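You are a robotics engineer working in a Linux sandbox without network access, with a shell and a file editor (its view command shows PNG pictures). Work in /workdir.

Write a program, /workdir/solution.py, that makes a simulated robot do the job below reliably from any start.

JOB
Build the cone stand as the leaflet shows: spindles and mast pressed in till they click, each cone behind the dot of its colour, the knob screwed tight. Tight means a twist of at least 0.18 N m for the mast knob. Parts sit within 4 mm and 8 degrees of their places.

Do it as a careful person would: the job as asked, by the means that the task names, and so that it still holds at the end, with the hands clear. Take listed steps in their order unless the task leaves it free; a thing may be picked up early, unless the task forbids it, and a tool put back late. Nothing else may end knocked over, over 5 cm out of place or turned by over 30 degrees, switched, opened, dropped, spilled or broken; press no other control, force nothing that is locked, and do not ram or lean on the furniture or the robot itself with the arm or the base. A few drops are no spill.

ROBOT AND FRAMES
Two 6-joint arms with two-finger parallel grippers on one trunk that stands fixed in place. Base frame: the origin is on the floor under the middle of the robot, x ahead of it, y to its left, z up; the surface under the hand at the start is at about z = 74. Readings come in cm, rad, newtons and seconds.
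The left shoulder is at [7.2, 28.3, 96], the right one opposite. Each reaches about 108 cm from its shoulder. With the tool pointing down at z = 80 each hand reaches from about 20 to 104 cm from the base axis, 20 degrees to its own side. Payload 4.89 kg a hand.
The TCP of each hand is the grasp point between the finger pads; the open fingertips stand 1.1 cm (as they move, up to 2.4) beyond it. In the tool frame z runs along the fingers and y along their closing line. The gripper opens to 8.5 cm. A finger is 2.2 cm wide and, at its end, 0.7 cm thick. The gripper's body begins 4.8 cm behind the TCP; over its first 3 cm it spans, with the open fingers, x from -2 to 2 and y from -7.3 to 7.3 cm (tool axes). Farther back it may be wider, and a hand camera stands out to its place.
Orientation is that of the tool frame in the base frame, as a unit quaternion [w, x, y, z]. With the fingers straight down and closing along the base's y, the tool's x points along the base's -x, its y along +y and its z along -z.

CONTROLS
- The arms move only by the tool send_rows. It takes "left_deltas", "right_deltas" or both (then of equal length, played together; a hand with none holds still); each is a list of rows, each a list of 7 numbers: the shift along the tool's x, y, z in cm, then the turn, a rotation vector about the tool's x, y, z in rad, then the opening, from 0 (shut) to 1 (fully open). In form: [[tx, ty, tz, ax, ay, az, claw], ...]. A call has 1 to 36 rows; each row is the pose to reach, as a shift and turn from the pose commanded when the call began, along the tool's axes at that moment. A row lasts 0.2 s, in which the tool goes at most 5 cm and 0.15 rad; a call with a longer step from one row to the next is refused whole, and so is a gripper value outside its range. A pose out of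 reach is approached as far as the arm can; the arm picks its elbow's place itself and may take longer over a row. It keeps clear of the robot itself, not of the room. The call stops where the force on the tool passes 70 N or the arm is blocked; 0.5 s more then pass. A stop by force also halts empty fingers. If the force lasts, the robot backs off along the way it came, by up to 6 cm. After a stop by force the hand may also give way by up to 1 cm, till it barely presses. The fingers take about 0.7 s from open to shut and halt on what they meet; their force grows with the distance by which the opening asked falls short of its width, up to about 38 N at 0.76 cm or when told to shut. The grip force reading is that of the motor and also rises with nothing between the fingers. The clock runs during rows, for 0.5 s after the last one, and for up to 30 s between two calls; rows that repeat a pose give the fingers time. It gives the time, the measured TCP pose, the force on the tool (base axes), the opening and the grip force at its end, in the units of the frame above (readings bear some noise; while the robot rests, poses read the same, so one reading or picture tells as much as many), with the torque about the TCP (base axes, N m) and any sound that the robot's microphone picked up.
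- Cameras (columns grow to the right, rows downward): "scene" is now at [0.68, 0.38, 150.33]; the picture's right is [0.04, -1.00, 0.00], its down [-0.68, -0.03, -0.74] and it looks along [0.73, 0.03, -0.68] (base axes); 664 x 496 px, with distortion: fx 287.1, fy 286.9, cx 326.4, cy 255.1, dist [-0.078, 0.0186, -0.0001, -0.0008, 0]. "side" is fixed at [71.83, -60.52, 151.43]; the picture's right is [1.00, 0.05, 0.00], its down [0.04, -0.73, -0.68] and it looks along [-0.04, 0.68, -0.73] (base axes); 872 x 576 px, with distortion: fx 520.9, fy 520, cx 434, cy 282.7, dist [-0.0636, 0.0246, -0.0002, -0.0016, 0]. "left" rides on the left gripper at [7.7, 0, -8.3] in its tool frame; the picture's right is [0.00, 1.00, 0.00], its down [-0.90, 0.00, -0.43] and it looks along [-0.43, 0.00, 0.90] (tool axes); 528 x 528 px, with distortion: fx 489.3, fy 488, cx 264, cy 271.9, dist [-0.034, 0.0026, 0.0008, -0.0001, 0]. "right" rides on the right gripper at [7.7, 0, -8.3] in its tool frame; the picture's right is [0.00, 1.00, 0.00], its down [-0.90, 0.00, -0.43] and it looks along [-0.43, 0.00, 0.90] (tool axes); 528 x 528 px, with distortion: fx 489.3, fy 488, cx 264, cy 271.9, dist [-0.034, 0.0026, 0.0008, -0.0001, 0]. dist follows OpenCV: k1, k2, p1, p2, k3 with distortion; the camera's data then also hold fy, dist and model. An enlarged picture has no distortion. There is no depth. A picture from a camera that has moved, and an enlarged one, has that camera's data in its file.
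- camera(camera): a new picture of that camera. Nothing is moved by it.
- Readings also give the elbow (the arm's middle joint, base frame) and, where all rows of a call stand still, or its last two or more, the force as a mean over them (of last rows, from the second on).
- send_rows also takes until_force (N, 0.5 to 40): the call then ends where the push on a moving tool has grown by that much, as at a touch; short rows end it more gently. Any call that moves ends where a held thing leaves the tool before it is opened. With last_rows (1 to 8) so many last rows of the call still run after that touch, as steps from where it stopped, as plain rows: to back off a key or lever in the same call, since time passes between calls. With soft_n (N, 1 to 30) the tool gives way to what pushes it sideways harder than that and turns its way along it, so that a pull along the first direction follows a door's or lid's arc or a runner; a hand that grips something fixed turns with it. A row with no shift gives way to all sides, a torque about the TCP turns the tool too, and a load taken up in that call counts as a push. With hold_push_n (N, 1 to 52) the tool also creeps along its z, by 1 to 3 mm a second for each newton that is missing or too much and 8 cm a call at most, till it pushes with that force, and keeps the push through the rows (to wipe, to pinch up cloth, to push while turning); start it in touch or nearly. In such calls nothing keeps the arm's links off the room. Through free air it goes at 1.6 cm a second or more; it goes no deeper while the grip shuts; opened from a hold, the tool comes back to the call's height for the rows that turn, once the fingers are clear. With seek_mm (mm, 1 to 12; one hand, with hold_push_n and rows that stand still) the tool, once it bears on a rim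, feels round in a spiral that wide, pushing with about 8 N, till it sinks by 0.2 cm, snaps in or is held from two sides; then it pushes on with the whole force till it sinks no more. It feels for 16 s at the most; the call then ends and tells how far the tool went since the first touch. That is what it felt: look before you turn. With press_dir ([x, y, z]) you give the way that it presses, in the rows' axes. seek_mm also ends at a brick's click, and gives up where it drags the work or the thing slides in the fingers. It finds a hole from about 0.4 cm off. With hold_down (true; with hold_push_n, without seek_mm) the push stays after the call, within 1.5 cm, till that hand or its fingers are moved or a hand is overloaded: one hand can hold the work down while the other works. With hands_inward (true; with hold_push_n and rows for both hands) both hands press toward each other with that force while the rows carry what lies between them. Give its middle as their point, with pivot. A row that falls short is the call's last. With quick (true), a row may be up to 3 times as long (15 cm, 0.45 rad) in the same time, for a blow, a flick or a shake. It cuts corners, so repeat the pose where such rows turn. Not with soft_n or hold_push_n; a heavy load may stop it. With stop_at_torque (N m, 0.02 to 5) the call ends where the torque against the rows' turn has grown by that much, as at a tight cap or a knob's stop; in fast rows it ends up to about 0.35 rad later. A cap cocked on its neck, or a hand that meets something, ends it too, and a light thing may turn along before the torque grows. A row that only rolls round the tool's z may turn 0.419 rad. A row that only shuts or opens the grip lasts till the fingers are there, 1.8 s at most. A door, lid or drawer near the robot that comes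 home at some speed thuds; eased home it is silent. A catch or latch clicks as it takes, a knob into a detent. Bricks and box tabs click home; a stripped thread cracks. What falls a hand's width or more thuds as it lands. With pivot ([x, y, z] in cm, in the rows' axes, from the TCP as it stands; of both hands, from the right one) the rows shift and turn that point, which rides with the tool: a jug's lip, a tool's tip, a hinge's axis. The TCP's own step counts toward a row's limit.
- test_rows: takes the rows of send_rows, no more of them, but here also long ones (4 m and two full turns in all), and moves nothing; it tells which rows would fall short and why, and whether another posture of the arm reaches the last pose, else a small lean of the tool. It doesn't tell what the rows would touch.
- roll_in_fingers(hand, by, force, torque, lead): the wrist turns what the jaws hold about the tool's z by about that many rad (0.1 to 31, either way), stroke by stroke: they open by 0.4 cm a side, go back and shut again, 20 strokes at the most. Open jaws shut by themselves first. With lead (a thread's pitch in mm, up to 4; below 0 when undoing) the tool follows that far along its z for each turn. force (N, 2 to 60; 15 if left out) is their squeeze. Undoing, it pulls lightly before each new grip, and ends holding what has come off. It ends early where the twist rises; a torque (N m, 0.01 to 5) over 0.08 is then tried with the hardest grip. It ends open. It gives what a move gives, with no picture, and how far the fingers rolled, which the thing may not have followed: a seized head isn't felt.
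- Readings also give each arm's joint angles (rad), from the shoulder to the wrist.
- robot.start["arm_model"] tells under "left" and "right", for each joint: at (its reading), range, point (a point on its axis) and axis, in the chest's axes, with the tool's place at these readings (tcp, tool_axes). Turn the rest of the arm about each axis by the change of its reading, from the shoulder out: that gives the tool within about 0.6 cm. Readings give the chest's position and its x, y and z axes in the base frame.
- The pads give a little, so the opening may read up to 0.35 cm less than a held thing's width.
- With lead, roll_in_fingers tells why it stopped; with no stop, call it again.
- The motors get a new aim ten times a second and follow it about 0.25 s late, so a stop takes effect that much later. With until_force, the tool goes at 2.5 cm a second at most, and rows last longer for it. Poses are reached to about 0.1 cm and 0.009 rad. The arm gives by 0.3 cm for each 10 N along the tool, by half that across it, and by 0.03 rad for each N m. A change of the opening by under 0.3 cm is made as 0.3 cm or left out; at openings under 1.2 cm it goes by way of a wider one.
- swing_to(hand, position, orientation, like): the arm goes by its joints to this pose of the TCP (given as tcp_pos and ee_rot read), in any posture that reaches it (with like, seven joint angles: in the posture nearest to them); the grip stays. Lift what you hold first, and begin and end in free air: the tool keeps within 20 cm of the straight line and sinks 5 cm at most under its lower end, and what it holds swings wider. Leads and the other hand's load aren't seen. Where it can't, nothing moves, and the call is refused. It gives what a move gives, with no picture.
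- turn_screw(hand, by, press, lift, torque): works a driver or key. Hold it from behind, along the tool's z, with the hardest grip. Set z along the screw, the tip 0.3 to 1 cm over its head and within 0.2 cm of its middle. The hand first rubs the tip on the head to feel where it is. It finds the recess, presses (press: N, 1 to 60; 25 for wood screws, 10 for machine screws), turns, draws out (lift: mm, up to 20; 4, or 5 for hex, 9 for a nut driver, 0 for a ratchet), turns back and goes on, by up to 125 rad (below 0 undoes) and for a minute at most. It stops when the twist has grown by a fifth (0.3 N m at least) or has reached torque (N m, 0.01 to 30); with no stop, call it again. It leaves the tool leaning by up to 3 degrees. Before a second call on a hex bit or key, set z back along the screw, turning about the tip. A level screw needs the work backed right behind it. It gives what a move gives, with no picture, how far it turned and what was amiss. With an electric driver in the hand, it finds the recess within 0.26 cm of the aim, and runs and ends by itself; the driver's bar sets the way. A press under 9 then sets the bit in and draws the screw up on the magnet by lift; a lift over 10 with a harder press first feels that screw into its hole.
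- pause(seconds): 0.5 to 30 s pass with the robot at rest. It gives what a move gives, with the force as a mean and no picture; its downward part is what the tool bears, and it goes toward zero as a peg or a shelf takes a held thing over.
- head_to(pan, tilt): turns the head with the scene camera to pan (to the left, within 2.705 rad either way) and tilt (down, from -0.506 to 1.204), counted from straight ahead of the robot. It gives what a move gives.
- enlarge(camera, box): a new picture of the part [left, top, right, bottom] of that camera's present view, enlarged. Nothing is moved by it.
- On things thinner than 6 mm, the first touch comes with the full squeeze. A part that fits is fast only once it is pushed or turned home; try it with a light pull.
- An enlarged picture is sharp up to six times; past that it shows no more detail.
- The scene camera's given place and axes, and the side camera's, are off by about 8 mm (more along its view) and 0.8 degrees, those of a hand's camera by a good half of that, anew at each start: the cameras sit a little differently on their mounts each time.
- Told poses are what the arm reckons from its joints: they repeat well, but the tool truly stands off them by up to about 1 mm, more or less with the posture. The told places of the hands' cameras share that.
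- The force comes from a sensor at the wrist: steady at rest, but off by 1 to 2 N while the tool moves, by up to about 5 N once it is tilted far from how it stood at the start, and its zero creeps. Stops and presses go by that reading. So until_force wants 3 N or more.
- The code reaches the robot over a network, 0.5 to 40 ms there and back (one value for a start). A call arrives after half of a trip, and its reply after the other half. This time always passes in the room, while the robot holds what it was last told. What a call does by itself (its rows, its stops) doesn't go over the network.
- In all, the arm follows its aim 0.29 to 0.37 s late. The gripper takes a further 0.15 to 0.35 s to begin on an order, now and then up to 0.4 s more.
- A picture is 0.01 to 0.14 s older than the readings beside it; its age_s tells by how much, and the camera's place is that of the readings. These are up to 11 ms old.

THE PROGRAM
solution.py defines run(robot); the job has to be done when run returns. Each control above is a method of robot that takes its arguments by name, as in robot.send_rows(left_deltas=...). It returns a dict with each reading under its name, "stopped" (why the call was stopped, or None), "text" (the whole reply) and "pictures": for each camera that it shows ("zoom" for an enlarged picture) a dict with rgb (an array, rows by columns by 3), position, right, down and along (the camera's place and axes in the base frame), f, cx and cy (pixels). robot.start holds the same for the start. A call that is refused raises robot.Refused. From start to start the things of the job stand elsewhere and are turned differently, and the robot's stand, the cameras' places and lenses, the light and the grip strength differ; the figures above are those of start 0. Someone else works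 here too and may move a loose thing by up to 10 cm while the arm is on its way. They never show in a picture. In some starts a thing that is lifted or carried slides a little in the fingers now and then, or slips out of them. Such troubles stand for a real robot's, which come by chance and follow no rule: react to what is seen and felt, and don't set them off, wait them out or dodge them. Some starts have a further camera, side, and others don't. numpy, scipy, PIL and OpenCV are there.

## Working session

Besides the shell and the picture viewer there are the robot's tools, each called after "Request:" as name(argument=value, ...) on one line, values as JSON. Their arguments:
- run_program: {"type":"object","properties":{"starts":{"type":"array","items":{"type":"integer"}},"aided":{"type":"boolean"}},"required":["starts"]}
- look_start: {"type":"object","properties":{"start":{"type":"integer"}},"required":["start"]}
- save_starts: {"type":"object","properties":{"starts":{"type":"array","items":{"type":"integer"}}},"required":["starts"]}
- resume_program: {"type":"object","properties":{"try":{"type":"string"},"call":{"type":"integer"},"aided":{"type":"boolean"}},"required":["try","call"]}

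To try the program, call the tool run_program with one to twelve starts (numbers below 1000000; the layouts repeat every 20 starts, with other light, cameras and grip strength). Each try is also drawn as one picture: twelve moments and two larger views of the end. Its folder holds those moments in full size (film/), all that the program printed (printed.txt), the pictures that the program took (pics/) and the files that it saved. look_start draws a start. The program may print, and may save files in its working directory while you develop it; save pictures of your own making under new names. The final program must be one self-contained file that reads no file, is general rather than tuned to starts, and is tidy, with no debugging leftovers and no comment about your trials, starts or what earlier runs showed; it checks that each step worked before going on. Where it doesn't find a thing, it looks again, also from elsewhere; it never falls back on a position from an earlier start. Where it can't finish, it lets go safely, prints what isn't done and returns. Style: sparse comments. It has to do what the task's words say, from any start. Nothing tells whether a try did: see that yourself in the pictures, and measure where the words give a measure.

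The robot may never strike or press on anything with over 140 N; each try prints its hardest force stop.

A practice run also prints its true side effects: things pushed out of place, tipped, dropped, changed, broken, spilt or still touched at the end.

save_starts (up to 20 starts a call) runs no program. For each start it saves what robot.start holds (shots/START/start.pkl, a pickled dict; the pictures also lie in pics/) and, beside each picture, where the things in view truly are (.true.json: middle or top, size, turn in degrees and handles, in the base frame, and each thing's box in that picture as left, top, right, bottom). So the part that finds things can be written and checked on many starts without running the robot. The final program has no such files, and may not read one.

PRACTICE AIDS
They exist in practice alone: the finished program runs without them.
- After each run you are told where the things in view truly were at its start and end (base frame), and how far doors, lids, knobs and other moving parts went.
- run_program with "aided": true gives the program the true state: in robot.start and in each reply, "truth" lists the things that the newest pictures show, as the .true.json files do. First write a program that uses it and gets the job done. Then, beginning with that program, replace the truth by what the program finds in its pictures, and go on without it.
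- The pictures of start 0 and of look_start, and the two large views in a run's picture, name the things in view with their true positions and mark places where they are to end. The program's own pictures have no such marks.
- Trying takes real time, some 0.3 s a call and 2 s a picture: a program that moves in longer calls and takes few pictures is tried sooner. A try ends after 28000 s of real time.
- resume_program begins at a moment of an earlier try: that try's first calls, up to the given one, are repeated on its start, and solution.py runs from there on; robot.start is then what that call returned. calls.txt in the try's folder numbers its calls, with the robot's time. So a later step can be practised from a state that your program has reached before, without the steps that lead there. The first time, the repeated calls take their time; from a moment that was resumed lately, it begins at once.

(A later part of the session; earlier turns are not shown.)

```bash
cd /workdir && sed -n 1,330p src/f_builder.py
```

```text
# The job

TABLE_MIDDLE = np.array([70., 0, 74])
SURVEY = (48, -30), (68, -30), (68, 30), (48, 30), (48, 0), (66, 0)
WIDE_SURVEY = (58, 48), (76, 16), (58, 14), (36, 20), (36, -20), (58, -14), (76, -16), (58, -52)
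CALIBRATION = (0, 0, -0.35), (-1.2, 0, -0.1), (0, 0.35, 0), (1.2, 0, -0.1), (0, -0.35, 0)
LIKELY, SURE = 0.29, 0.37
TIGHT, KNOB_PUSH, THREAD_PITCH, THREAD_TURNS = 0.25, 5.5, 0.1, 6


class Builder:
    def __init__(self, robot):
        self.hands = [Hand(robot, side) for side in ('left', 'right')]
        self.parts = [Part(kind) for kind, count in KIT.items() for _ in range(count)]
        self.base, self.table, self.empty_spots = None, None, []
        self.high = self.hands[0].home.p[2]

    # What is where

    def bodies(self, but=()):
        placed = [(part.shape, part.pose) for part in self.parts if part.pose is not None and part not in but]
        return [(BASE, self.base), *placed]

    def relief(self, but=(), floor=None):
        return Relief(self.table.heights(floor), self.bodies(but))

    def set_base(self, pose):
        self.base = Pose(pose.p, turn(swing(pose.axis, UP)) @ pose.R)
        for part in self.parts:
            if part.seat is not None:
                part.pose = self.base @ part.seat

    def find_base(self, views, centre, radius, others=()):
        stances = [turned.raised(self.table.z if self.table else TABLE_MIDDLE[2]) for turned in turns(72)]
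        for view in views:
            sightings = [fit(BASE, pose, [view], [0.5, 0.5, 0.7, 0.002, 0.002, 0.05], others, widths=WIDE,
                             seen=0.4) for pose in search(BASE, view, stances, centre, radius)]
            best = max(sightings, key=lambda sighting: sighting.match, default=None)
            if best and best.match > 0.48:
                self.set_base(best.pose)
                return True
        return False

    def track_base(self, hand, view):
        """Measures the stand anew and gives its pose as this hand sees it."""
        fixed = [part for part in self.parts if part.seat is not None and part.kind in (SPINDLE, MAST, GUIDE)]
        stand = Group([(BASE, Pose())] + [(part.shape, part.seat) for part in fixed])
        others = self.bodies(but=fixed)[1:] + ([(hand.load.shape, view.tool @ hand.hold)] if hand.load else [])
        slack, best = [0.4, 0.4, 0.1, 0.002, 0.002, 0.02], None
        for shift in sorted(square_grid(0.6, 0.6), key=norm):
            sighting = fit(stand, self.base.shifted(shift), [view], slack, others, widths=WIDE, seen=0.05)
            best = sighting if best is None or sighting.match > best.match else best
            if best.match > 0.48:
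                break
        if best.match < 0.3:
            raise BaseMoved('the base is not where it was')
        self.set_base(best.pose)
        return best.pose

    def slack(self, kind, pose, shift, height, lean=0.001):
        free_to_turn = kind.sides < 24 or abs(pose.axis[2]) < 0.9
        return [shift, shift, height, lean, lean, 0.1 if free_to_turn else 0.001]

    def find(self, kind, views, centre, radius, more_views=()):
        """Gives poses to the parts of this kind that have none, as far as the pictures show them."""
        missing = [part for part in self.parts if part.kind is kind and part.pose is None]
        shape, others, found = kind.shape, self.bodies(), []
        known = [other.place(body.middle) for body, other in others]

        def best_finds(least):
            kept = []
            for score, pose in sorted(found, key=lambda item: -item[0]):
                middle = pose.place(shape.middle)
                if score > least and all(norm(middle - other.place(shape.middle)) > kind.width + 0.5 for other in kept):
                    kept.append(pose)
            return kept[:len(missing)]

        for fallen, view in itertools.product((False, True), views):
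            if len(best_finds(LIKELY + 0.02 if fallen else SURE)) == len(missing):
                break
            taken = np.array(known + [pose.place(shape.middle) for pose in best_finds(SURE)])
            for stances in kind.stances(self.table.z + (1.7 if kind is PAD and radius > 30 else 0.6), fallen):
                for pose in search(shape, view, stances, centre, radius):
                    if norm(taken - pose.place(shape.middle)).min() < 1.4:
                        continue
                    slack = self.slack(kind, pose, 0.7, 1)
                    first = fit(shape, pose, [view], slack, others, seen=0.4)
                    if first.worst < 0.2 or tint(shape, first.pose, view) < 0.4:
                        continue
                    sighting = fit(shape, first.pose, [*views, *more_views], slack, others, widths=WIDE, seen=0.5)
                    if self.table.can_bear(shape, sighting.pose):
                        doubts = sum(norm(sighting.pose.place(shape.middle) - spot) < 1.5 for spot in self.empty_spots)
                        found.append(((first.worst + 2 * sighting.worst) / 3 - 0.07 * doubts, sighting.pose))
        for part, pose in zip(missing, best_finds(LIKELY)):
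            part.pose = pose

    def examine(self, part, views):
        """Measures a loose part's pose from close by."""
        shape, others = part.shape, self.bodies(but=[part])
        body = part.pose.place(shape.pieces[0].probes(0).mean(0))
        guesses = [part.pose] + (search(shape, views[0], [part.pose], body, 2, 1) if len(views) == 1 else [])
        best = max((fit(shape, guess, views, self.slack(part.kind, guess, 0.3, 0.3), others, widths=(6, 3, 1.5, 0.8))
                    for guess in guesses), key=lambda sighting: sighting.match)
        leaning = fit(shape, best.pose, views, self.slack(part.kind, best.pose, 0.3, 0.4, 0.15), others,
                      widths=(6, 3, 1.5, 0.8))
        best = leaning if leaning.match > best.match + 0.1 else best
        if best.worst < LIKELY - 0.03 or tint(shape, best.pose, views[0]) < 0.25:
            self.empty_spots.append(part.middle)
            part.lose(part.middle)
            raise Trouble(f'the {part.kind.name} is not where it was')
        part.pose = best.pose

    # Looking round

    def clear_for(self, hand):
        for other in self.hands:
            if other is not hand:
                self.park(other)

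    def rise(self, hand, z):
        if hand.pose.p[2] < z - 0.7:
            hand.go(hand.pose.at_height(z))

    def park(self, hand):
        if norm(hand.pose.p - hand.home.p) > 1:
            self.rise(hand, self.high - 7)
            hand.go(hand.home)

    def overview(self, x, y, yaw=0, hand=None):
        pose = Pose([x, y, self.high], spin(yaw) @ DOWN)
        hand = hand or max(self.hands, key=lambda hand: hand.spare_reach(pose) + 10 * (hand.pose.p[0] > 45))
        self.clear_for(hand)
        self.rise(hand, self.high - 7)
        hand.opening = hand.opening if hand.load else FULL_OPENING
        hand.go(pose)
        return hand.look()

    def look_from_two_sides(self, point, hand=None):
        return [self.overview(point[0] - 8, point[1] + 9 * side, -0.6 * side, hand) for side in (1, -1)]

    def calibrate(self, hand):
        """Finds how the camera sits on the hand from several views of the base, and gives those views."""
        self.clear_for(hand)
        middle, views = self.base.place(BASE_MARKS.mean(0)), []
        heading = spin(hand.joints(Pose(middle, DOWN))[3])
        for yaw, aside, ahead in CALIBRATION:
            axes = heading @ turn([aside, ahead, 0]) @ spin(yaw) @ DOWN @ MOUNT.R
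            pose = Pose(middle, axes) @ Pose(-35 * UP) @ MOUNT.inverse()
            hand.go(pose.at_height(max(pose.p[2], self.base.p[2] + 24.5)))
            views.append(hand.look())

        def unpack(x):
            return MOUNT @ Pose(x[:3], turn(x[3:6])), Pose(self.base.p + x[6:9], spin(x[9]) @ self.base.R)

        def errors(x):
            mount, base = unpack(x)
            misses = [view.project(base.place(BASE_MARKS), view.tool @ mount) - pixels for view, pixels in marks]
            return np.r_[np.ravel(misses), x[:3] / 3, x[3:6] / 0.03]

        base = self.base
        for shifts in square_grid(1, 1), [0], [0]:
            marks = []
            for view in views:
                best = max((fit(BASE, base.shifted(shift), [view], [1, 1, 1, 0.01, 0.01, 0.02],
                                widths=WIDE, seen=0.6) for shift in shifts), key=lambda s: s.match)
                if best.match > 0.48:
                    marks.append((view, view.project(best.pose.place(BASE_MARKS))))
            if len(marks) < 4:
                return []
            result = least_squares(errors, np.zeros(10), loss='soft_l1', f_scale=0.5)
            hand.mount, base = unpack(result.x)
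        self.set_base(base)
        return views if np.std(result.fun) < 0.5 else []

    def survey(self):
        """Maps the table, calibrates both cameras, finds the parts, and gives the close views of the base."""
        for hand in self.hands:
            self.rise(hand, self.high)
        views = [self.overview(x, y, hand=self.hands[y < 0]) for x, y in SURVEY]
        fresh, close_views, waiting = views[::-1], [], list(self.hands)
        for spot in WIDE_SURVEY:
            if self.find_base(fresh, TABLE_MIDDLE, 60):
                while waiting and (new := self.calibrate(waiting[0])):
                    close_views, waiting = close_views + new, waiting[1:]
            if not waiting:
                break
            fresh = [self.overview(*SURVEY[-1]), self.overview(*spot)]
            views += fresh
        else:
            raise GiveUp('the base was not found')
        self.table = Table(views + close_views, self.base)
        for kind in KIT:
            self.find(kind, views[::-1] if kind in (PAD, SPINDLE, HOLDER) else views, TABLE_MIDDLE, 60, close_views)
        return close_views

    def hunt(self, part):
        """Looks for a part, first where it was last seen, then over the whole table."""
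        def found():
            return any(other.kind is part.kind and other.pose is not None and other.seat is None for other in self.parts)

        near = TABLE_MIDDLE if part.last_seen is None else part.last_seen
        if part.last_seen is not None:
            self.find(part.kind, self.look_from_two_sides(near), near, 20)
        for x, y in sorted(SURVEY + WIDE_SURVEY, key=lambda spot: norm(np.array(spot) + [10, 0] - near[:2])):
            if not found():
                self.find(part.kind, [self.overview(x, y)], np.array([x + 15., y, 0]), 32)
        if not found():
            raise GiveUp(f'the {part.kind.name} was not found')

    def refind_base(self, hand):
        others = [(hand.load.shape, hand.pose @ hand.hold)] if hand.load else []
        views = self.look_from_two_sides(self.base.p, hand)
        if not self.find_base(views, self.base.p, 16, others):
            raise Trouble('the base was not found')

    # Moving parts

    def travel(self, hand, goal):
        """Goes to goal over the top of all that is in the way."""
        self.clear_for(hand)
        relief, jaws, start = self.relief(), fingers(hand.opening, hand.opening), hand.pose

        def body(pose):
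            load = (pose @ hand.hold).place(hand.load.shape.skin) if hand.load else np.zeros((0, 3))
            return np.vstack([hand.body(pose, jaws), load])

        z = self.table.z + 11.5 + max(pose.p[2] - body(pose)[:, 2].min() for pose in (start, goal))
        while True:
            up, over = (hand.within_reach(pose.at_height(max(z, pose.p[2]))) for pose in (start, goal))
            if z > self.high + 4 or max(relief.depth(body(pose))[2] for pose in [up, *hand.path(up, over)]) < -1.2:
                break
            z += 1.5
        self.rise(hand, up.p[2])
        hand.go(over)
        if over.p[2] > goal.p[2] + 1:
            hand.go(goal)

    def coaxial(self, goal):
        return [part for part in self.parts if part.seat is not None and norm((part.pose.p - goal.p) * FLAT) < 1]

    def plan(self, part, goals, tilts, screwing=False):
        """The hand, the grip and the part's turn that suit both ends of the way best, or None."""
        kind, options = part.kind, []
        here, there = self.relief([part], part.span[0]), self.relief([part, *self.coaxial(goals[0])])
        for hand, tilt, twist in itertools.product(self.hands, tilts, kind.twists):
            grip, takes = grip_pose(kind, twist, tilt), []
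            for turned in kind.alike:
                tool = part.pose @ turned @ grip
                tried = sum(norm(tool.p - bad.p) < 1.5 and abs(tool.R[:, 1] @ bad.R[:, 1]) > 0.85
                            for bad in part.failed_grips)
                takes.append(rate(hand, tool, kind, here)[0] + 6 * tried)
            if min(takes) < np.inf:
                cost = min(takes) + best_release(hand, grip, kind, goals, there, screwing)[0]
                options.append((cost, hand, grip, kind.alike[int(np.argmin(takes))]))
        best = min(options, key=lambda option: option[0], default=[np.inf])
        return best[1:] if best[0] < np.inf else None

    def take(self, part, hand, grip, turned):
        kind = part.kind
        part.pose = part.pose @ turned

        def above(height):
            tool = part.pose @ grip
            tips = tool.place(fingers(kind.width, kind.opening).skin)[:, 2].min()
            return hand.within_reach(tool.raised(height - tips))

        hand.opening = kind.opening
        self.travel(hand, above(max(part.span[1] + 5, self.table.z + 11.5)))
        views = [hand.look()]
        self.examine(part, views)
        hand.settle((part.pose @ grip).at_height(hand.pose.p[2]), within=0.3)
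        hand.lower(above(part.span[1] + 0.8).p[2], force=7, gently=0)
        views.append(hand.look())
        self.examine(part, views)

        tool = part.pose @ grip
        cost, lift = rate(hand, tool, kind, self.relief([part], part.span[0]))
        part.failed_grips.append(tool)
        if cost == np.inf:
            raise Trouble(f'there is no room to grip the {kind.name}')
        hand.settle(tool.at_height(hand.pose.p[2]))
        if hand.lower(tool.p[2] + lift) > 0.3:
            raise Trouble(f'the fingers met something beside the {kind.name}')
        hand.set_opening(kind.squeeze)
        if abs(hand.width - kind.width) > 0.45:
            raise Trouble(f'the {kind.name} is not between the fingers')
        part.failed_grips.clear()

        # The flat fingers centre the part and square it to their faces.
        seen, point = hand.pose.inverse() @ part.pose, kind.grip[0] * UP
        R = pitch(rotvec(seen.R @ grip.R)[1]) @ grip.R.T
        hand.load, hand.hold = part, Pose(seen.place(point) * [1, 0, 1] - R @ point, R)
        part.lose(part.middle)

    def check_hold(self, hand, view):
        """Makes sure that the part is still held, and follows it where it has slid in the fingers."""
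        kind, held, axes = hand.load.kind, view.tool @ hand.hold, view.tool.R
        shape, pivot = SQUEEZED_PAD if kind is PAD else kind.shape, held.place(kind.grip[0] * UP)
        best = fit(shape, held, [view], [0.03, 0.04, 0.03, 0.003, 0.003, 0.005], frame=axes, pivot=pivot)
        slid = max((fit(shape, held.shifted(axes @ shift), [view], [0.3, 0.05, 0.3, 0.005, 0.1, 0.01], frame=axes,
                        pivot=pivot + axes @ shift, widths=(10, 5, 2, 0.8))
                    for shift in itertools.product((-0.4, 0, 0.4), [0], (-0.4, 0, 0.5, 1))), key=lambda s: s.match)
        best = slid if slid.match > best.match + 0.12 else best
        if abs(hand.width - kind.width) > 0.5 or (kind is PAD and tint(kind.shape, best.pose, view) < 0.5):
            hand.load.lose(held.p)
            hand.load = None
            raise Trouble(f'the {kind.name} is no longer held')
        if best.match > 0.25:
            hand.hold = view.tool.inverse() @ best.pose

    def carry(self, hand, goals, hover, screwing=False):
        """Brings the held part above the best of the goals, looks, and gives that goal's number and the view."""
        relief = self.relief(self.coaxial(goals[0]))
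        cost, best = best_release(hand, hand.hold.inverse(), hand.load.kind, goals, relief, screwing)
        if cost == np.inf:
            raise Trouble(f'the {hand.load.kind.name} cannot be put in as it is held')
        self.travel(hand, (goals[best] @ hand.hold.inverse()).raised(hover))
        view = hand.look()
        self.check_hold(hand, view)
        return best, view

    def let_go(self, hand):
        part = hand.load
        part.pose, hand.load = hand.pose @ hand.hold, None
        hand.set_opening(part.kind.opening)
        self.rise(hand, max(hand.pose.p[2] + 3, part.span[1] + 5.5))

    def free_spots(self):
```

```bash
cd /workdir && sed -n 331,700p src/f_builder.py; cat devtail.py mk.py dev.py
```

```text
        """Bare places on the mat, those in front of the base first."""
        crowded = cv2.dilate(np.uint8(self.relief().layers[..., -1] > self.table.z + 0.1), disc(4))
        spots = self.table.points[::16, ::16][crowded[::16, ::16] == 0]
        return spots[np.argsort(norm(spots - self.base.p + [22, 0, 0]))][:8]

    def set_down(self, hand, goals):
        goal = goals[self.carry(hand, goals, 3)[0]]
        tool = goal @ hand.hold.inverse()
        hand.go(tool.raised(2))
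        hand.lower(tool.p[2] - 0.3, force=4, gently=0.9)
        self.let_go(hand)

    def move_aside(self, part):
        """Stands the part on the bare mat, or lays it there if it is upside down."""
        rest = Pose()
        if part.pose.axis[2] < -0.5:
            tilt, height = part.kind.rests[0]
            rest = Pose(height * UP, pitch(tilt))
        tilts = TILTS if part.pose.axis[2] > 0.8 else STEEP_TILTS
        for spot in self.free_spots():
            goals = [Pose(spot) @ turned @ rest @ side for turned in turns(12)
                     for side in turns(1 if rest.p[2] == 0 else 2)]
            if plan := self.plan(part, goals, tilts):
                self.take(part, *plan)
                return self.set_down(plan[0], goals)
        raise GiveUp(f'the {part.kind.name} cannot be gripped where it lies')

    # Putting together

    def insert(self, hand, goal):
        """Lowers the held part onto its seat, feeling for the way in where it catches."""
        kind, tool = hand.load.kind, goal @ hand.hold.inverse()
        z, left = tool.p[2], 0.7 if kind.clicks else 0.4
        hand.sounds.clear()
        hand.settle(tool.raised(kind.entry + 0.6), hand.hold.p)
        if kind is KNOB:
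            hand.lower(z + 0.3, force=4, gently=2)
            return
        if hand.lower(z + kind.entry - 0.6, gently=2) < 0.3:
            hand.lower(z - 0.1)
        for _ in range(3):
            if hand.pose.p[2] - z < left or kind is PAD or 'snap' in hand.sounds:
                return
            hand.press(8, rows=2, seek_mm=5)
            hand.lower(hand.pose.p[2] - max(hand.pose.p[2] - z + 0.1, 0))
        if hand.pose.p[2] - z > kind.entry - 0.5:
            raise Trouble(f'the {kind.name} does not go in')

    def click(self, hand):
        for force in 15, 21:
            if 'snap' not in hand.sounds:
                hand.press(force)
        return 'snap' in hand.sounds

    def push_home(self, hand, part):
        """Presses a part that has not gone all the way: on its top, or round the spindle that it hangs on."""
        kind = part.kind
        hand.set_opening({PAD: 2.2, HOLDER: 1.6, GUIDE: 1.6}.get(kind, 0.))
        tool = hand.pose
        tool = tool.shifted(part.pose.place(kind.shape.bounds[1][2] * UP) - tool.place(fingertip(hand.width) * UP))
        hand.settle(tool.at_height(hand.pose.p[2]))
        hand.lower(tool.p[2] - 0.1, force=8, gently=1)
        if kind.clicks or kind is KNOB:
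            hand.press(30)
        self.rise(hand, part.span[1] + 9)
        hand.set_opening(kind.opening)

    def regrip(self, hand, point):
        """Lets go of the knob, winds the wrist back and grips again with the TCP at point."""
        hand.set_opening(KNOB.width + 1.2)
        hand.send([(0, 0, -0.3, 0, 0, 0)])
        hand.roll_by(hand.roll(hand.pose) - ROLL_LIMIT)
        hand.settle(Pose(point, turn(swing(hand.pose.axis, -UP)) @ hand.pose.R))
        hand.set_opening(0.)
        if abs(hand.width - KNOB.width) > 0.3:
            raise Trouble('the knob is not on the mast')

    def tighten(self, hand):
        """Turns in small steps till the knob is tight, the wrist ends or the fingers slide. Gives turn and twist."""
        hand.press(KNOB_PUSH, rows=3, hold_down=True)
        zero, height, turned, twist = hand.read('torque')[2], hand.pose.p[2], 0, 0
        while twist < TIGHT and hand.roll(hand.pose) > 0.3 - ROLL_LIMIT and hand.pose.p[2] > height - 0.3:
            angle = np.clip(1.2 * (TIGHT - twist), 0.06, 0.3)
            hand.send([(0, 0, 0, 0, 0, angle)] * 3, hold_push_n=KNOB_PUSH, hold_down=True)
            turned, twist = turned + angle, hand.read('torque')[2] - zero
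        return turned, twist

    def screw(self, hand, goal):
        """Runs the knob down stroke by stroke and tightens it.

        The hand presses throughout, since the twist alone would spring the mast from its catch."""
        part, axis = hand.load, hand.hold.place(KNOB.grip[0] * UP) * FLAT
        hand.press(KNOB_PUSH - 1, rows=3)
        centre = hand.pose.place(axis) * FLAT + (goal @ grip_pose(KNOB, 0, 0)).p * UP + 0.15 * UP
        angles = np.arange(0.14, max(hand.roll(hand.pose) + ROLL_LIMIT, 0.2), 0.14)[:36]
        hand.send([np.r_[axis - spin(a) @ axis, 0, 0, a] for a in angles], hold_push_n=KNOB_PUSH - 1)
        part.pose, hand.load = goal, None

        to_go, twist = 2 * np.pi * THREAD_TURNS - angles[-1], 0
        while twist < TIGHT:
            if to_go < -20:
                raise Trouble('the knob does not tighten')
            self.regrip(hand, centre + max(to_go, 0) / (2 * np.pi) * THREAD_PITCH * UP)
            turned = min(hand.roll(hand.pose) + ROLL_LIMIT, to_go - 4)
            if turned > 1.5:
                hand.roll_by(turned, hold_push_n=KNOB_PUSH)
            else:
                turned, twist = self.tighten(hand)
            to_go -= max(turned, 2 * (twist < TIGHT))
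        hand.set_opening(KNOB.opening)
        self.rise(hand, hand.pose.p[2] + 6)
        if hand.sounds[-1:] == ['pop']:
            self.push_home(hand, part)

    def sits(self, hand, part):
        view = hand.look()
        goal = self.track_base(hand, view) @ part.goal
        part.pose = self.base @ part.goal
        sighting = fit(part.shape, goal, [view], self.slack(part.kind, goal, 0.1, 0.25), self.bodies(but=[part]))
        off = sighting.pose.place(part.shape.middle) - goal.place(part.shape.middle)
        return sighting.match > 0.3 and norm(off * FLAT) < 0.35 and abs(off[2]) < 0.35

    def put_in(self, part, seat):
        kind, screwing = part.kind, part.kind is KNOB
        seats = [seat @ turned for turned in kind.alike]
        upright = part.pose.axis[2] > 0.8
        tilts = TILTS if upright else STEEP_TILTS if kind.clicks else ()
        plan = self.plan(part, [self.base @ s for s in seats], tilts, screwing)
        if plan is None:
            return self.move_aside(part)
        hand = plan[0]
        self.take(part, *plan)
        for _ in range(3):
            best, view = self.carry(hand, [self.base @ s for s in seats], kind.entry + 2, screwing)
            try:
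                base = self.track_base(hand, view)
                break
            except BaseMoved:
                self.refind_base(hand)
        else:
            raise Trouble('the base cannot be measured')
        part.goal = seats[best]
        self.insert(hand, base @ part.goal)
        if screwing:
            self.screw(hand, base @ part.goal)
            if not self.sits(hand, part):
                part.lose(part.middle)
                raise Trouble('the knob does not sit on the guide')
        else:
            clicked = not kind.clicks or self.click(hand)
            self.let_go(hand)
            if not clicked or not self.sits(hand, part):
                part.pose = self.base @ part.goal
                self.push_home(hand, part)
                if not self.sits(hand, part) or (kind.clicks and 'snap' not in hand.sounds):
                    part.lose(part.middle)
                    raise Trouble(f'the {kind.name} does not sit in its place')
        part.seat = part.goal
        self.set_base(self.base)

    def recover(self):
        """Gets both hands empty and clear after a step has gone wrong."""
        for hand in self.hands:
            with contextlib.suppress(Trouble):
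                if hand.load:
                    self.check_hold(hand, hand.look())
                    self.set_down(hand, [Pose(spot) @ turned for spot in self.free_spots()[:2] for turned in turns(12)])
            if hand.load:
                hand.load.lose((hand.pose @ hand.hold).p)
                hand.load = None
            with contextlib.suppress(Trouble):
                hand.set_opening(max(hand.opening, min(hand.width + 1.5, FULL_OPENING)))
                self.rise(hand, min(hand.pose.p[2] + 10, self.high))

    def step(self, kind, seat):
        for _ in range(8):
            loose = [part for part in self.parts if part.kind is kind and part.seat is None]
            try:
                known = [part for part in loose if part.pose is not None]
                if not known:
                    self.hunt(loose[0])
                    continue
                part = min(known, key=lambda part: norm(part.middle - self.base.place(seat.p)))
                self.put_in(part, seat)
                if part.seat is not None:
                    return
            except GiveUp:
                raise
            except Trouble:
                self.recover()
        raise GiveUp(f'the {kind.name} would not go into its place')

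    def dot_colours(self, views):
        dots = self.base.place(BASE_MARKS[3:6])
        votes = {colour: sum(sample(view.mask(colour), view.project(dots)) for view in views) for colour in CONE_COLOURS}
        return max(itertools.permutations(CONE_COLOURS), key=lambda order: sum(votes[c][k] for k, c in enumerate(order)))

    def build(self):
        cones, steps = [CONES[colour] for colour in self.dot_colours(self.survey())], []
        for kinds, z in ([SPINDLE] * 3, 0.4), ([PAD] * 3, PLATE), ([HOLDER] * 3, PLATE + 0.6), (cones, PLATE + 0.6):
            steps += [(kind, Pose((*hole, z))) for kind, hole in zip(kinds, HOLES)]
        steps += [(kind, Pose((*SOCKET, PLATE + z))) for kind, z in ((MAST, 0), (GUIDE, SHOULDER), (KNOB, SHOULDER + 2.2))]
        for kind, seat in steps:
            self.step(kind, seat)


def run(robot):
    builder = Builder(robot)
    try:
        builder.build()
    except Trouble as trouble:
        left = ', '.join(part.kind.name for part in builder.parts if part.seat is None)
        print(f'Not finished: {trouble}. Not in place: {left}.')
        builder.recover()
    for hand in builder.hands:
        builder.park(hand)


# ---- development wrapper
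import pickle, time, sys, traceback
np.set_printoptions(precision=2, suppress=True, linewidth=250)
LOG = open('log.txt', 'w') if 'QUIET' not in globals() else sys.stdout
REC, NOW = [], [0, 0]
def log(*a): print('%3d %5.1f' % (len(REC), NOW[0]), *a, file=LOG, flush=True)
def pp(p): return 'None' if p is None else '%s ax%s yaw%.0f' % (p.p, p.axis, np.degrees(np.arctan2(p.R[1, 0], p.R[0, 0])))
class Spy:
    def __init__(s, robot): s.r, s.start, s.Refused = robot, robot.start, robot.Refused
    def camera(s, **k):
        r = s.r.camera(**k); q = dict(r); q['pictures'] = {c: {a: b for a, b in p.items() if a != 'rgb'} for c, p in r['pictures'].items()}
        REC.append(('camera', k, q)); log('  cam', k['camera'], sum(e[0] == 'camera' for e in REC) - 1); return r
    def __getattr__(s, name):
        def call(**k):
            r = getattr(s.r, name)(**k); REC.append((name, k, {a: b for a, b in r.items() if a != 'pictures'})); NOW[0] = r.get('t', NOW[0])
            side = 'left' if 'left_deltas' in k or k.get('hand') == 'left' else 'right'
            extra = [l for l in r['text'].split('\n') if l and not l.startswith(('t:', 'left_', 'right_', 'chest', 'head', 'left joints', 'right joints'))]
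            rows = k.get(side + '_deltas', [[]])
            log('  mv', side[0], len(rows), np.array(rows[-1]), *['%s=%s' % (a, b) for a, b in k.items() if 'deltas' not in a and a != 'press_dir'], '->', np.array(r[side + '_tcp_pos']), 'F', np.array(r[side + '_wrist_force']), 'Tz', r[side + '_torque'][2], 'w', r[side + '_gripper_width'], *[e[:170] for e in extra])
            return r
        return call
def _wrap(cls, name, show=None):
    f = getattr(cls, name)
    def g(self, *a, **k):
        t = time.process_time()
        try: r = f(self, *a, **k)
        except Trouble as e:
            if not hasattr(e, 'logged'): e.logged = 1; log('!!', name, type(e).__name__, e); print('%.0f' % NOW[0], name, e)
            raise
        if show: log(name, show(self, r, *a), '(%.1fs)' % (time.process_time() - t))
        return r
    setattr(cls, name, g)
FITS = []
_fit = fit
def fit(shape, guess, views, *a, **k):
    s = _fit(shape, guess, views, *a, **k); FITS.append((shape, guess, views, s)); del FITS[:-40]; return s
def ms(n): return np.array([f[3].match for f in FITS[-n:]])
def ws(n): return np.array([f[3].worst for f in FITS[-n:]])
B = Builder
_wrap(B, 'find', lambda s, r, kind, *a: (kind.name, [pp(p.pose) for p in s.parts if p.kind is kind and p.seat is None]))
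_wrap(B, 'find_base', lambda s, r, *a: (r, pp(s.base)))
_wrap(B, 'calibrate', lambda s, r, h: (h.side, len(r), h.mount.p - MOUNT.p, pp(s.base)))
_wrap(B, 'track_base', lambda s, r, *a: '%s m%s w%s' % (pp(r), ms(1), ws(1)))
_wrap(B, 'examine', lambda s, r, p, v: '%s %s m%s w%s tint%.2f' % (p.kind.name, pp(p.pose), ms(2), ws(2), tint(p.shape, p.pose, v[0])))
_wrap(B, 'plan', lambda s, r, p, *a: (p.kind.name, r and (r[0].side, pp(p.pose @ r[2] @ r[1]))))
_wrap(B, 'take', lambda s, r, p, h, *a: 'hold ' + pp(h.hold))
_wrap(B, 'check_hold', lambda s, r, h, v: 'hold %s tight%.2f slid%.2f' % (pp(h.hold), ms(13)[0], ms(12).max()))
_wrap(B, 'sits', lambda s, r, h, p: '%s m%s w%s off%s' % (r, ms(1), ws(1), FITS[-1][3].pose.place(p.shape.middle) - FITS[-1][1].place(p.shape.middle)))
_wrap(B, 'step', lambda s, r, k, seat: '==== DONE ' + k.name)
_wrap(B, 'tighten', lambda s, r, h: r)
for n in 'screw', 'hunt', 'recover', 'survey', 'push_home', 'move_aside', 'refind_base': _wrap(B, n, lambda *a: 'ok')
_run = run
def run(robot):
    t = time.time()
    try: _run(Spy(robot))
    except BaseException: log(traceback.format_exc()); raise
    finally:
        if 'QUIET' not in globals(): pickle.dump((robot.start, REC), open('rec.pkl', 'wb'))
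        log('real %.0f cpu %.0f' % (time.time() - t, time.process_time()))
import glob,sys
s=''.join(open(f).read() for f in sorted(glob.glob('/workdir/src/*.py')))
if 'final' not in sys.argv:
    s+=open('/workdir/devtail.py').read()
    for a in sys.argv[1:]:
        if a.startswith('only='): s+='\n_st=B.step\nB.step=lambda s,k,seat: _st(s,k,seat) if k in (%s,) else None\n'%a[5:]
        if a.startswith('add='): s+=open('/workdir/'+a[4:]).read()
open('/workdir/solution.py','w').write(s); compile(s,'solution.py','exec'); print(s.count('\n'),'lines')
import pickle,json,numpy as np,cv2,glob,time,sys
np.set_printoptions(precision=3,suppress=True,linewidth=200)
for f in sorted(glob.glob('/workdir/src/*.py')): exec(compile(open(f).read(),f,'exec'))
STARTS=[0,1,2,3,4,5,8,9,11,13,16,18]
class FakeHand:
    def __init__(s,side): s.side=side; s.mount=MOUNT
    def set(s,last):
        s.pose=Pose(last[s.side+'_tcp_pos'],Rotation.from_quat(np.roll(last[s.side+'_ee_rot'],-1)).as_matrix()); s.width=last[s.side+'_gripper_width']; return s
def load(path,mounts=None):
    start,rec=pickle.load(open(path,'rb')); H={k:FakeHand(k) for k in ('left','right')}; V=[]
    for e in rec:
        side,last,r=e[:3]; v=View(H[side].set(last),r['pictures'][side]); v.tag=e[3] if len(e)>3 else 'cal'; v.truth=r.get('truth'); v.raw=r['pictures'][side]['rgb']; V.append(v)
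    for h in H.values():
        c=[v for v in V if v.hand is h][0].tones; h.mat_tone=np.median(c[(c[...,0]<-.1)&(c[...,1]<.1)],0)
    if mounts:
        for k in H: H[k].mount=Pose(*mounts[k])
    return start,H,V
def load13(s): return load(f'/workdir/runs/013_start{s}/rec.pkl',pickle.load(open(f'/workdir/cal/{s}.pkl','rb')))
NAMES={'cone stand base':'base','spindle':'spindle','felt pad':'pad','cone holder':'holder','embroidery cone':'cone','square mast':'mast','thread guide':'guide','mast knob':'knob'}
def truths(T):
    out=[]; cones=iter(CONE_COLOURS)
    for t in T:
        k=NAMES[t['name']]; p=np.r_[t['centre'][:2],t['foot_top_z'][0]]; R=spin(np.radians(t['yaw']))
        sh=BASE if k=="base" else ({"spindle":SPINDLE,"pad":PAD,"holder":HOLDER,"mast":MAST,"guide":GUIDE,"knob":KNOB}.get(k) or CONES[next(cones)]).shape
        if k=='guide': p=p+R@[0,2.45,0]
        out.append((k,sh,Pose(p,R),t))
    return out
def draw(view,items,around=None,half=None,size=400,others=()):
    if around is None: c=np.array([263.5,263.5]); h=264
    else: c=view.project(np.array(around)); h=half*489/norm(view.camera.p-around)
    k=size/(2*h); M=np.array([[k,0,size/2-k*c[0]],[0,k,size/2-k*c[1]]])
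    im=cv2.warpAffine(view.raw,M,(size,size),flags=cv2.INTER_CUBIC)
    for sh,po in items:
        pts,n,_=view.outline(sh,po,others)
        for u in view.project(pts): cv2.circle(im,tuple(np.round((M@np.r_[u,1])*16).astype(int)),14,(255,0,255),-1,cv2.LINE_AA,4)
    return im
def label(im,t): cv2.putText(im,t,(3,14),0,.45,(0,0,0),3); cv2.putText(im,t,(3,14),0,.45,(255,255,0),1); return im
def sheet(ims,cols,path='/workdir/v/a.png'):
    while len(ims)%cols: ims.append(ims[0]*0)
    cv2.imwrite(path,np.vstack([np.hstack(ims[i:i+cols]) for i in range(0,len(ims),cols)])[...,::-1])
import os,copy
def record(run):
    start,rec=pickle.load(open(run+'/rec.pkl','rb'))[:2]
    files=sorted(f for f in glob.glob(run+'/pics/*.png') if not os.path.basename(f).startswith('000')); k=0
    for e in rec:
        if e[0]=='camera':
            for c,p in e[2]['pictures'].items(): p['rgb']=cv2.imread(files[k])[...,::-1].copy(); p['file']=files[k]
            k+=1
    return start,rec
class Replay:
    class Refused(Exception): pass
    def __init__(s,run): s.start,s.rec=record(run); s.i=0
    def __getattr__(s,name):
        def call(**k):
            e=s.rec[s.i]; s.i+=1; assert e[0]==name,(s.i,e[0],name); return e[2]
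        return call
def runviews(run):
    """views of a run by call number, the builder after calibration (parts not found), truth at the start"""
    start,rec=record(run); r=Replay(run); b=Builder(r); b.find=lambda *a,**k:None; cache=run+'/cal.pkl'
    H={h.side:h for h in b.hands}; V={}
    if os.path.exists(cache): m=pickle.load(open(cache,'rb'))
    else:
        b.survey(); del b.find
        m={k:(h.mount.p,h.mount.R,h.mat_tone) for k,h in H.items()}; m['base']=b.base.p,b.base.R; m['n']=r.i; pickle.dump(m,open(cache,'wb'))
    b=Builder(r); H={h.side:h for h in b.hands}
    for k,h in H.items(): h.mount=Pose(*m[k][:2]); h.mat_tone=m[k][2]
    b.set_base(Pose(*m['base']))
    class Lazy(dict):
        def __getitem__(s,i):
            v=dict.__getitem__(s,i)
            if not isinstance(v,View):
                h,reply,p=v; old=h.reply; h.reply=reply; v=View(h,p); v.raw=p['rgb']; h.reply=old; s[i]=v
            return v
    V=Lazy()
    for i,e in enumerate(rec):
        if e[0]=='camera':
            c=e[1]['camera']; V[i+1]=(H[c],H[c].reply,e[2]['pictures'][c])
        else:
            side='left' if 'left_deltas' in e[1] or e[1].get('hand')=='left' else 'right'; H[side].reply=e[2]
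    sv=[V[i] for i in V if i<=m['n']]; b.views,b.close=sv[:-10],sv[-10:]; b.table=Table(sv,b.base)
    lay=int(run.split('start')[1].strip('/'))%20
    T={}
    for f in glob.glob(f'/workdir/shots/{lay}/pics/*.true.json'):
        j=json.load(open(f)); j=j['things'] if isinstance(j,dict) else j
        if len(j)>len(T): T=j
    return b,V,truths(T)
```

```bash
cd /workdir && cat t_x.py; cat mont.py; ls runs | tail -12; ls runs/017_start11 runs/017_start11/film; cat shots/0/pics/*side*.true.json | head -c 2500
```

```text
from dev import *
b,V,T=runviews('runs/015_start7'); po=[x for x in T if x[0]=='mast'][0][2]
res=[]
for h in np.arange(1.5,4.1,.25):
  for w in 2.6,2.8,3,3.2:
    sh=Shape(Block(0,h,w)); f=fit(sh,po,[V[8],V[6],V[40],V[61],V[77]],[.05,.05,.02,.001,.001,.02],[(MAST.shape,po)]); res.append((round(f.match,2),h,w))
print(sorted(res)[-3:])
b,V,T=runviews('runs/017_start11'); ims=[]
res=[]
po=[x for x in T if x[0]=='pad'][1][2]
for r in np.arange(1,2.2,.1):
    sh=Shape(Drum(-.8,0,r)); f=fit(sh,po,[V[i] for i in V if 150<i<252],[.05,.05,.02,.001,.001,.02]); res.append((round(f.match,2),round(r,1)))
print(sorted(res)[-3:])
import re
for run in 'runs/017_start11','runs/017_start16','runs/014_start7':
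    b,V,T=runviews(run); L=open(run+'/log.txt').read().split('\n')
    takes=[l for l in L if ' take hold' in l][:3]; chk=[int(l.split()[0]) for l in L if ' check_hold' in l][:3]
    for l,i in zip(takes,chk):
        p=np.array(re.search(r'\[(.*?)\]',l)[1].split(),float); v=V[i]; a=v.tool@Pose(p,DOWN)
        sh=Shape(Drum(1.2, 7.75, 0.6, rims=(0,)), Drum(7.75, 8.2, 0.6, 0.42),Drum(0, 1.2, 0.4, rims=(0,)))
        if len(ims)<10 and i!=chk[1]: ims+=[draw(v,[(sh,a)],a.place([0,0,8]),1.1,300),draw(v,[(sh,a)],a.place([0,0,.8]),1.5,300)]
sheet(ims[::2]+ims[1::2],5)
import sys
from PIL import Image, ImageDraw
def mont(files,out,cols=3,size=528):
    rows=(len(files)+cols-1)//cols
    W=Image.new('RGB',(cols*size,rows*size))
    for k,f in enumerate(files):
        im=Image.open(f).convert('RGB'); s=size/max(im.size); im=im.resize((int(im.width*s),int(im.height*s)),Image.LANCZOS)
        ImageDraw.Draw(im).text((3,3),'/'.join(f.split('/')[-1:]),fill=(255,255,0))
        W.paste(im,((k%cols)*size,(k//cols)*size))
    W.save(out)
if __name__=='__main__':
    mont(sys.argv[4:],sys.argv[1],int(sys.argv[2]),int(sys.argv[3]))
013_start3
013_start4
013_start5
013_start8
013_start9
014_start16
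014_start7
015_start0
015_start7
016_start7
017_start11
017_start16
runs/017_start11:
cal.pkl
calls.txt
film
film.png
log.txt
pics
printed.txt
rec.pkl
solution.py

runs/017_start11/film:
00_0s.png
01_24s.png
02_45s.png
03_90s.png
04_117s.png
05_150s.png
06_178s.png
07_222s.png
08_276s.png
09_342s.png
10_404s.png
11_475s.png
{"time_s": 0.0, "things": [{"name": "cone stand base", "centre": [78.7, 5.8, 76.8], "size": [23.0, 12.0, 5.6], "yaw": -102.0, "tilt": 0, "foot_top_z": [74.0, 79.6], "box": [443, 260, 526, 362]}, {"name": "felt pad", "centre": [70.6, 26.5, 76.8], "size": [5.6, 5.6, 0.6], "yaw": -93.0, "tilt": 0, "foot_top_z": [76.5, 77.1], "box": [436, 220, 462, 238]}, {"name": "cone holder", "centre": [63.3, 33.1, 75.5], "size": [3.1, 3.1, 3.1], "yaw": 1.0, "tilt": 0, "foot_top_z": [74.0, 77.1], "box": [411, 205, 425, 223]}, {"name": "felt pad", "centre": [79.1, 26.0, 76.8], "size": [5.6, 5.6, 0.6], "yaw": -93.0, "tilt": 0, "foot_top_z": [76.5, 77.1], "box": [474, 223, 500, 241]}, {"name": "cone holder", "centre": [79.6, 34.0, 77.2], "size": [3.1, 3.1, 3.1], "yaw": -93.0, "tilt": 0, "foot_top_z": [75.7, 78.8], "box": [481, 199, 495, 217]}, {"name": "felt pad", "centre": [87.6, 25.5, 76.8], "size": [5.6, 5.6, 0.6], "yaw": -93.0, "tilt": 0, "foot_top_z": [76.5, 77.1], "box": [514, 225, 539, 243]}, {"name": "cone holder", "centre": [92.4, 0.5, 75.5], "size": [3.1, 3.1, 3.1], "yaw": 61.0, "tilt": 0, "foot_top_z": [74.0, 77.1], "box": [551, 319, 570, 340]}, {"name": "embroidery cone", "centre": [77.5, -12.7, 79.0], "size": [5.4, 5.1, 8.5], "yaw": -88.0, "tilt": 0, "foot_top_z": [74.8, 83.3], "box": [467, 352, 500, 403]}, {"name": "embroidery cone", "centre": [86.3, -12.3, 79.0], "size": [5.4, 5.1, 8.5], "yaw": -88.0, "tilt": 0, "foot_top_z": [74.8, 83.3], "box": [518, 353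, 555, 403]}, {"name": "embroidery cone", "centre": [68.7, -13.0, 79.0], "size": [5.4, 5.1, 8.5], "yaw": -88.0, "tilt": 0, "foot_top_z": [74.8, 83.3], "box": [415, 352, 447, 403]}, {"name": "thread guide", "centre": [78.1, -28.3, 75.9], "size": [18.0, 7.2, 2.2], "yaw": 2.0, "tilt": 0, "foot_top_z": [74.8, 77.0], "box": [428, 449, 552, 503]}, {"name": "spindle", "centre": [71.5, 40.3, 78.6], "size": [1.2, 1.2, 8.2], "yaw": -93.0, "tilt": 0, "foot_top_z": [74.5, 82.7], "box": [451, 170, 457, 196]}, {"name": "spindle", "centre": [80.0, 39.8, 78.6], "size": [1.2, 1.2, 8.2], "yaw": -93.0, "tilt": 0, "foot_top_z": [74.5, 82.7], "box": [486, 171, 494, 199]}, {"name": "spindle", "centre": [88.4, 39.3, 78.6], "size": [1.2, 1.2, 8.2], "yaw": -93.0, "tilt": 0, "foot_top_z": [74.5, 82.7], "box": [522, 174, 531, 201]}, {"name": "square mast", "centre": [87.8, -19.6, 83.8], "size": [1.4, 1.4, 18.1], "yaw": -88.0, "tilt": 0, "foot_top_z": [74.8, 92.9], "box": [544, 363, 571, 424]}, {"name": "mast knob", "centre": [68.9, -22.3
```

View /workdir/start0/pics/000_side.png

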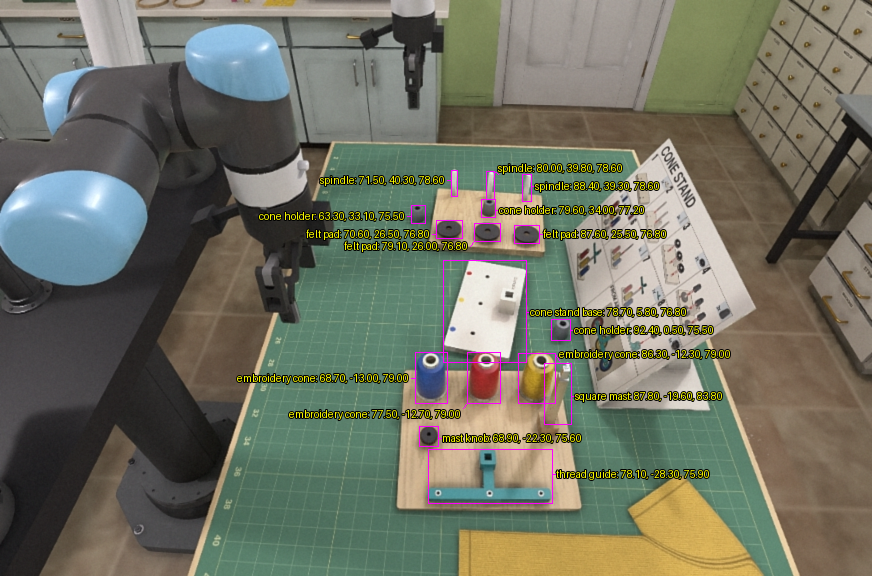

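```bash
cd /workdir && sed -i 's/\[V\[8\],V\[6\],V\[40\],V\[61\],V\[77\]\]/b.views[0:2]+[V[i] for i in V if 38<i<80]/' t_x.py && time python3 t_x.py; grep -v '  mv\|  cam' runs/017_start11/log.txt | cut -c1-220 | sed -n 10,45p
```

```text
[(np.float64(0.42), np.float64(2.5), 2.8), (np.float64(0.47), np.float64(2.75), 3), (np.float64(0.48), np.float64(2.5), 3)]
[(np.float64(0.54), np.float64(1.7)), (np.float64(0.55), np.float64(1.5)), (np.float64(0.61), np.float64(1.6))]
 38  66.7 find ('cone holder', ['[80.97 29.8  75.78] ax[0. 0. 1.] yaw0', '[79.06 41.73 74.09] ax[ 0. -0.  1.] yaw0', '[65.95 28.74 75.48] ax[-0.99  0.05 -0.1 ] yaw-3']) (7.4s)
 38  66.7 find ('thread guide', ['[ 77.24 -30.96  74.66] ax[-0.  0.  1.] yaw-2']) (3.2s)
 38  66.7 find ('knob', ['[ 68.34 -26.59  74.76] ax[0. 0. 1.] yaw0']) (0.1s)
 38  66.7 survey ok (24.9s)
 38  66.7 plan ('spindle', ('left', '[72.47 35.58 82.63] ax[-0.  0. -1.] yaw-180')) (0.2s)
 42  98.0 examine spindle [72.45 35.59 74.52] ax[0. 0. 1.] yaw0 m[0.62 0.61] w[0.6  0.58] tint1.00 (0.1s)
 44 100.7 examine spindle [72.49 35.6  74.43] ax[0. 0. 1.] yaw0 m[0.58 0.6 ] w[0.52 0.57] tint1.00 (0.0s)
 46 105.1 take hold [0.03 0.   8.15] ax[-0.  0. -1.] yaw180 (0.3s)
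 50 111.4 check_hold hold [0.02 0.06 8.14] ax[-0.  0. -1.] yaw180 tight0.41 slid0.53 (0.2s)
 50 111.4 track_base [75.81  1.72 74.03] ax[0. 0. 1.] yaw-88 m[0.72] w[0.63] (0.1s)
 58 124.1 track_base [75.82  1.72 74.01] ax[0. 0. 1.] yaw-88 m[0.72] w[0.66] (0.0s)
 58 124.1 sits True m[0.57] w[0.55] off[ 0.07 -0.   -0.09] (0.1s)
 58 124.1 step ==== DONE spindle (0.9s)
 58 124.1 plan ('spindle', ('left', '[80.88 35.59 82.74] ax[-0.  0. -1.] yaw180')) (0.2s)
 60 127.2 examine spindle [80.99 35.64 74.44] ax[ 0. -0.  1.] yaw-0 m[0.55 0.56] w[0.53 0.53] tint0.71 (0.1s)
 62 129.9 examine spindle [81.02 35.64 74.4 ] ax[ 0. -0.  1.] yaw0 m[0.57 0.57] w[0.47 0.49] tint0.71 (0.0s)
 65 135.6 take hold [ 0.01 -0.    8.12] ax[-0.  0. -1.] yaw180 (0.2s)
 69 142.3 check_hold hold [0.02 0.06 8.11] ax[-0.  0. -1.] yaw-180 tight0.42 slid0.47 (0.1s)
 69 142.3 track_base [75.82  1.74 74.02] ax[-0.  0.  1.] yaw-88 m[0.79] w[0.73] (0.1s)
 79 158.8 track_base [75.81  1.73 74.03] ax[0. 0. 1.] yaw-88 m[0.73] w[0.66] (0.1s)
 79 158.8 sits True m[0.45] w[0.42] off[ 0.06 -0.01 -0.05] (0.1s)
 79 158.8 step ==== DONE spindle (0.9s)
 79 158.8 plan ('spindle', ('left', '[89.31 35.64 82.84] ax[ 0. -0. -1.] yaw-180')) (0.2s)
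 81 162.5 examine spindle [89.42 35.68 74.56] ax[0. 0. 1.] yaw0 m[0.63 0.66] w[0.57 0.58] tint0.84 (0.1s)
 83 165.3 examine spindle [89.49 35.67 74.39] ax[0. 0. 1.] yaw-0 m[0.62 0.64] w[0.53 0.58] tint0.83 (0.0s)
 87 172.5 take hold [-0.04  0.    8.15] ax[-0.  0. -1.] yaw180 (0.2s)
 91 179.8 check_hold hold [-0.05  0.06  8.14] ax[-0.  0. -1.] yaw-180 tight0.39 slid0.50 (0.1s)
 91 179.8 track_base [75.8   1.75 73.98] ax[0. 0. 1.] yaw-88 m[0.66] w[0.63] (0.0s)
 99 192.5 track_base [75.79  1.75 73.93] ax[0. 0. 1.] yaw-88 m[0.54] w[0.52] (0.1s)
 99 192.5 sits True m[0.4] w[0.37] off[-0.01  0.    0.09] (0.1s)
 99 192.5 step ==== DONE spindle (0.8s)
 99 192.5 plan ('felt pad', ('left', '[72.53 21.75 78.35] ax[-0. -0. -1.] yaw180')) (0.3s)
101 195.6 examine felt pad [72.51 21.77 76.54] ax[0. 0. 1.] yaw-0 m[0.64 0.63] w[0.56 0.54] tint1.00 (0.1s)
103 199.6 examine felt pad [72.52 21.78 76.49] ax[0. 0. 1.] yaw-0 m[0.55 0.57] w[0.51 0.51] tint1.00 (0.0s)
106 204.5 take hold [ 0.01 -0.    1.86] ax[-0.  0. -1.] yaw180 (0.2s)
110 210.3 check_hold hold [-0.    0.06  1.86] ax[ 0.  0. -1.] yaw-180 tight0.36 slid0.46 (0.1s)
real	0m11.307s
user	0m10.617s
sys	0m1.041s
```

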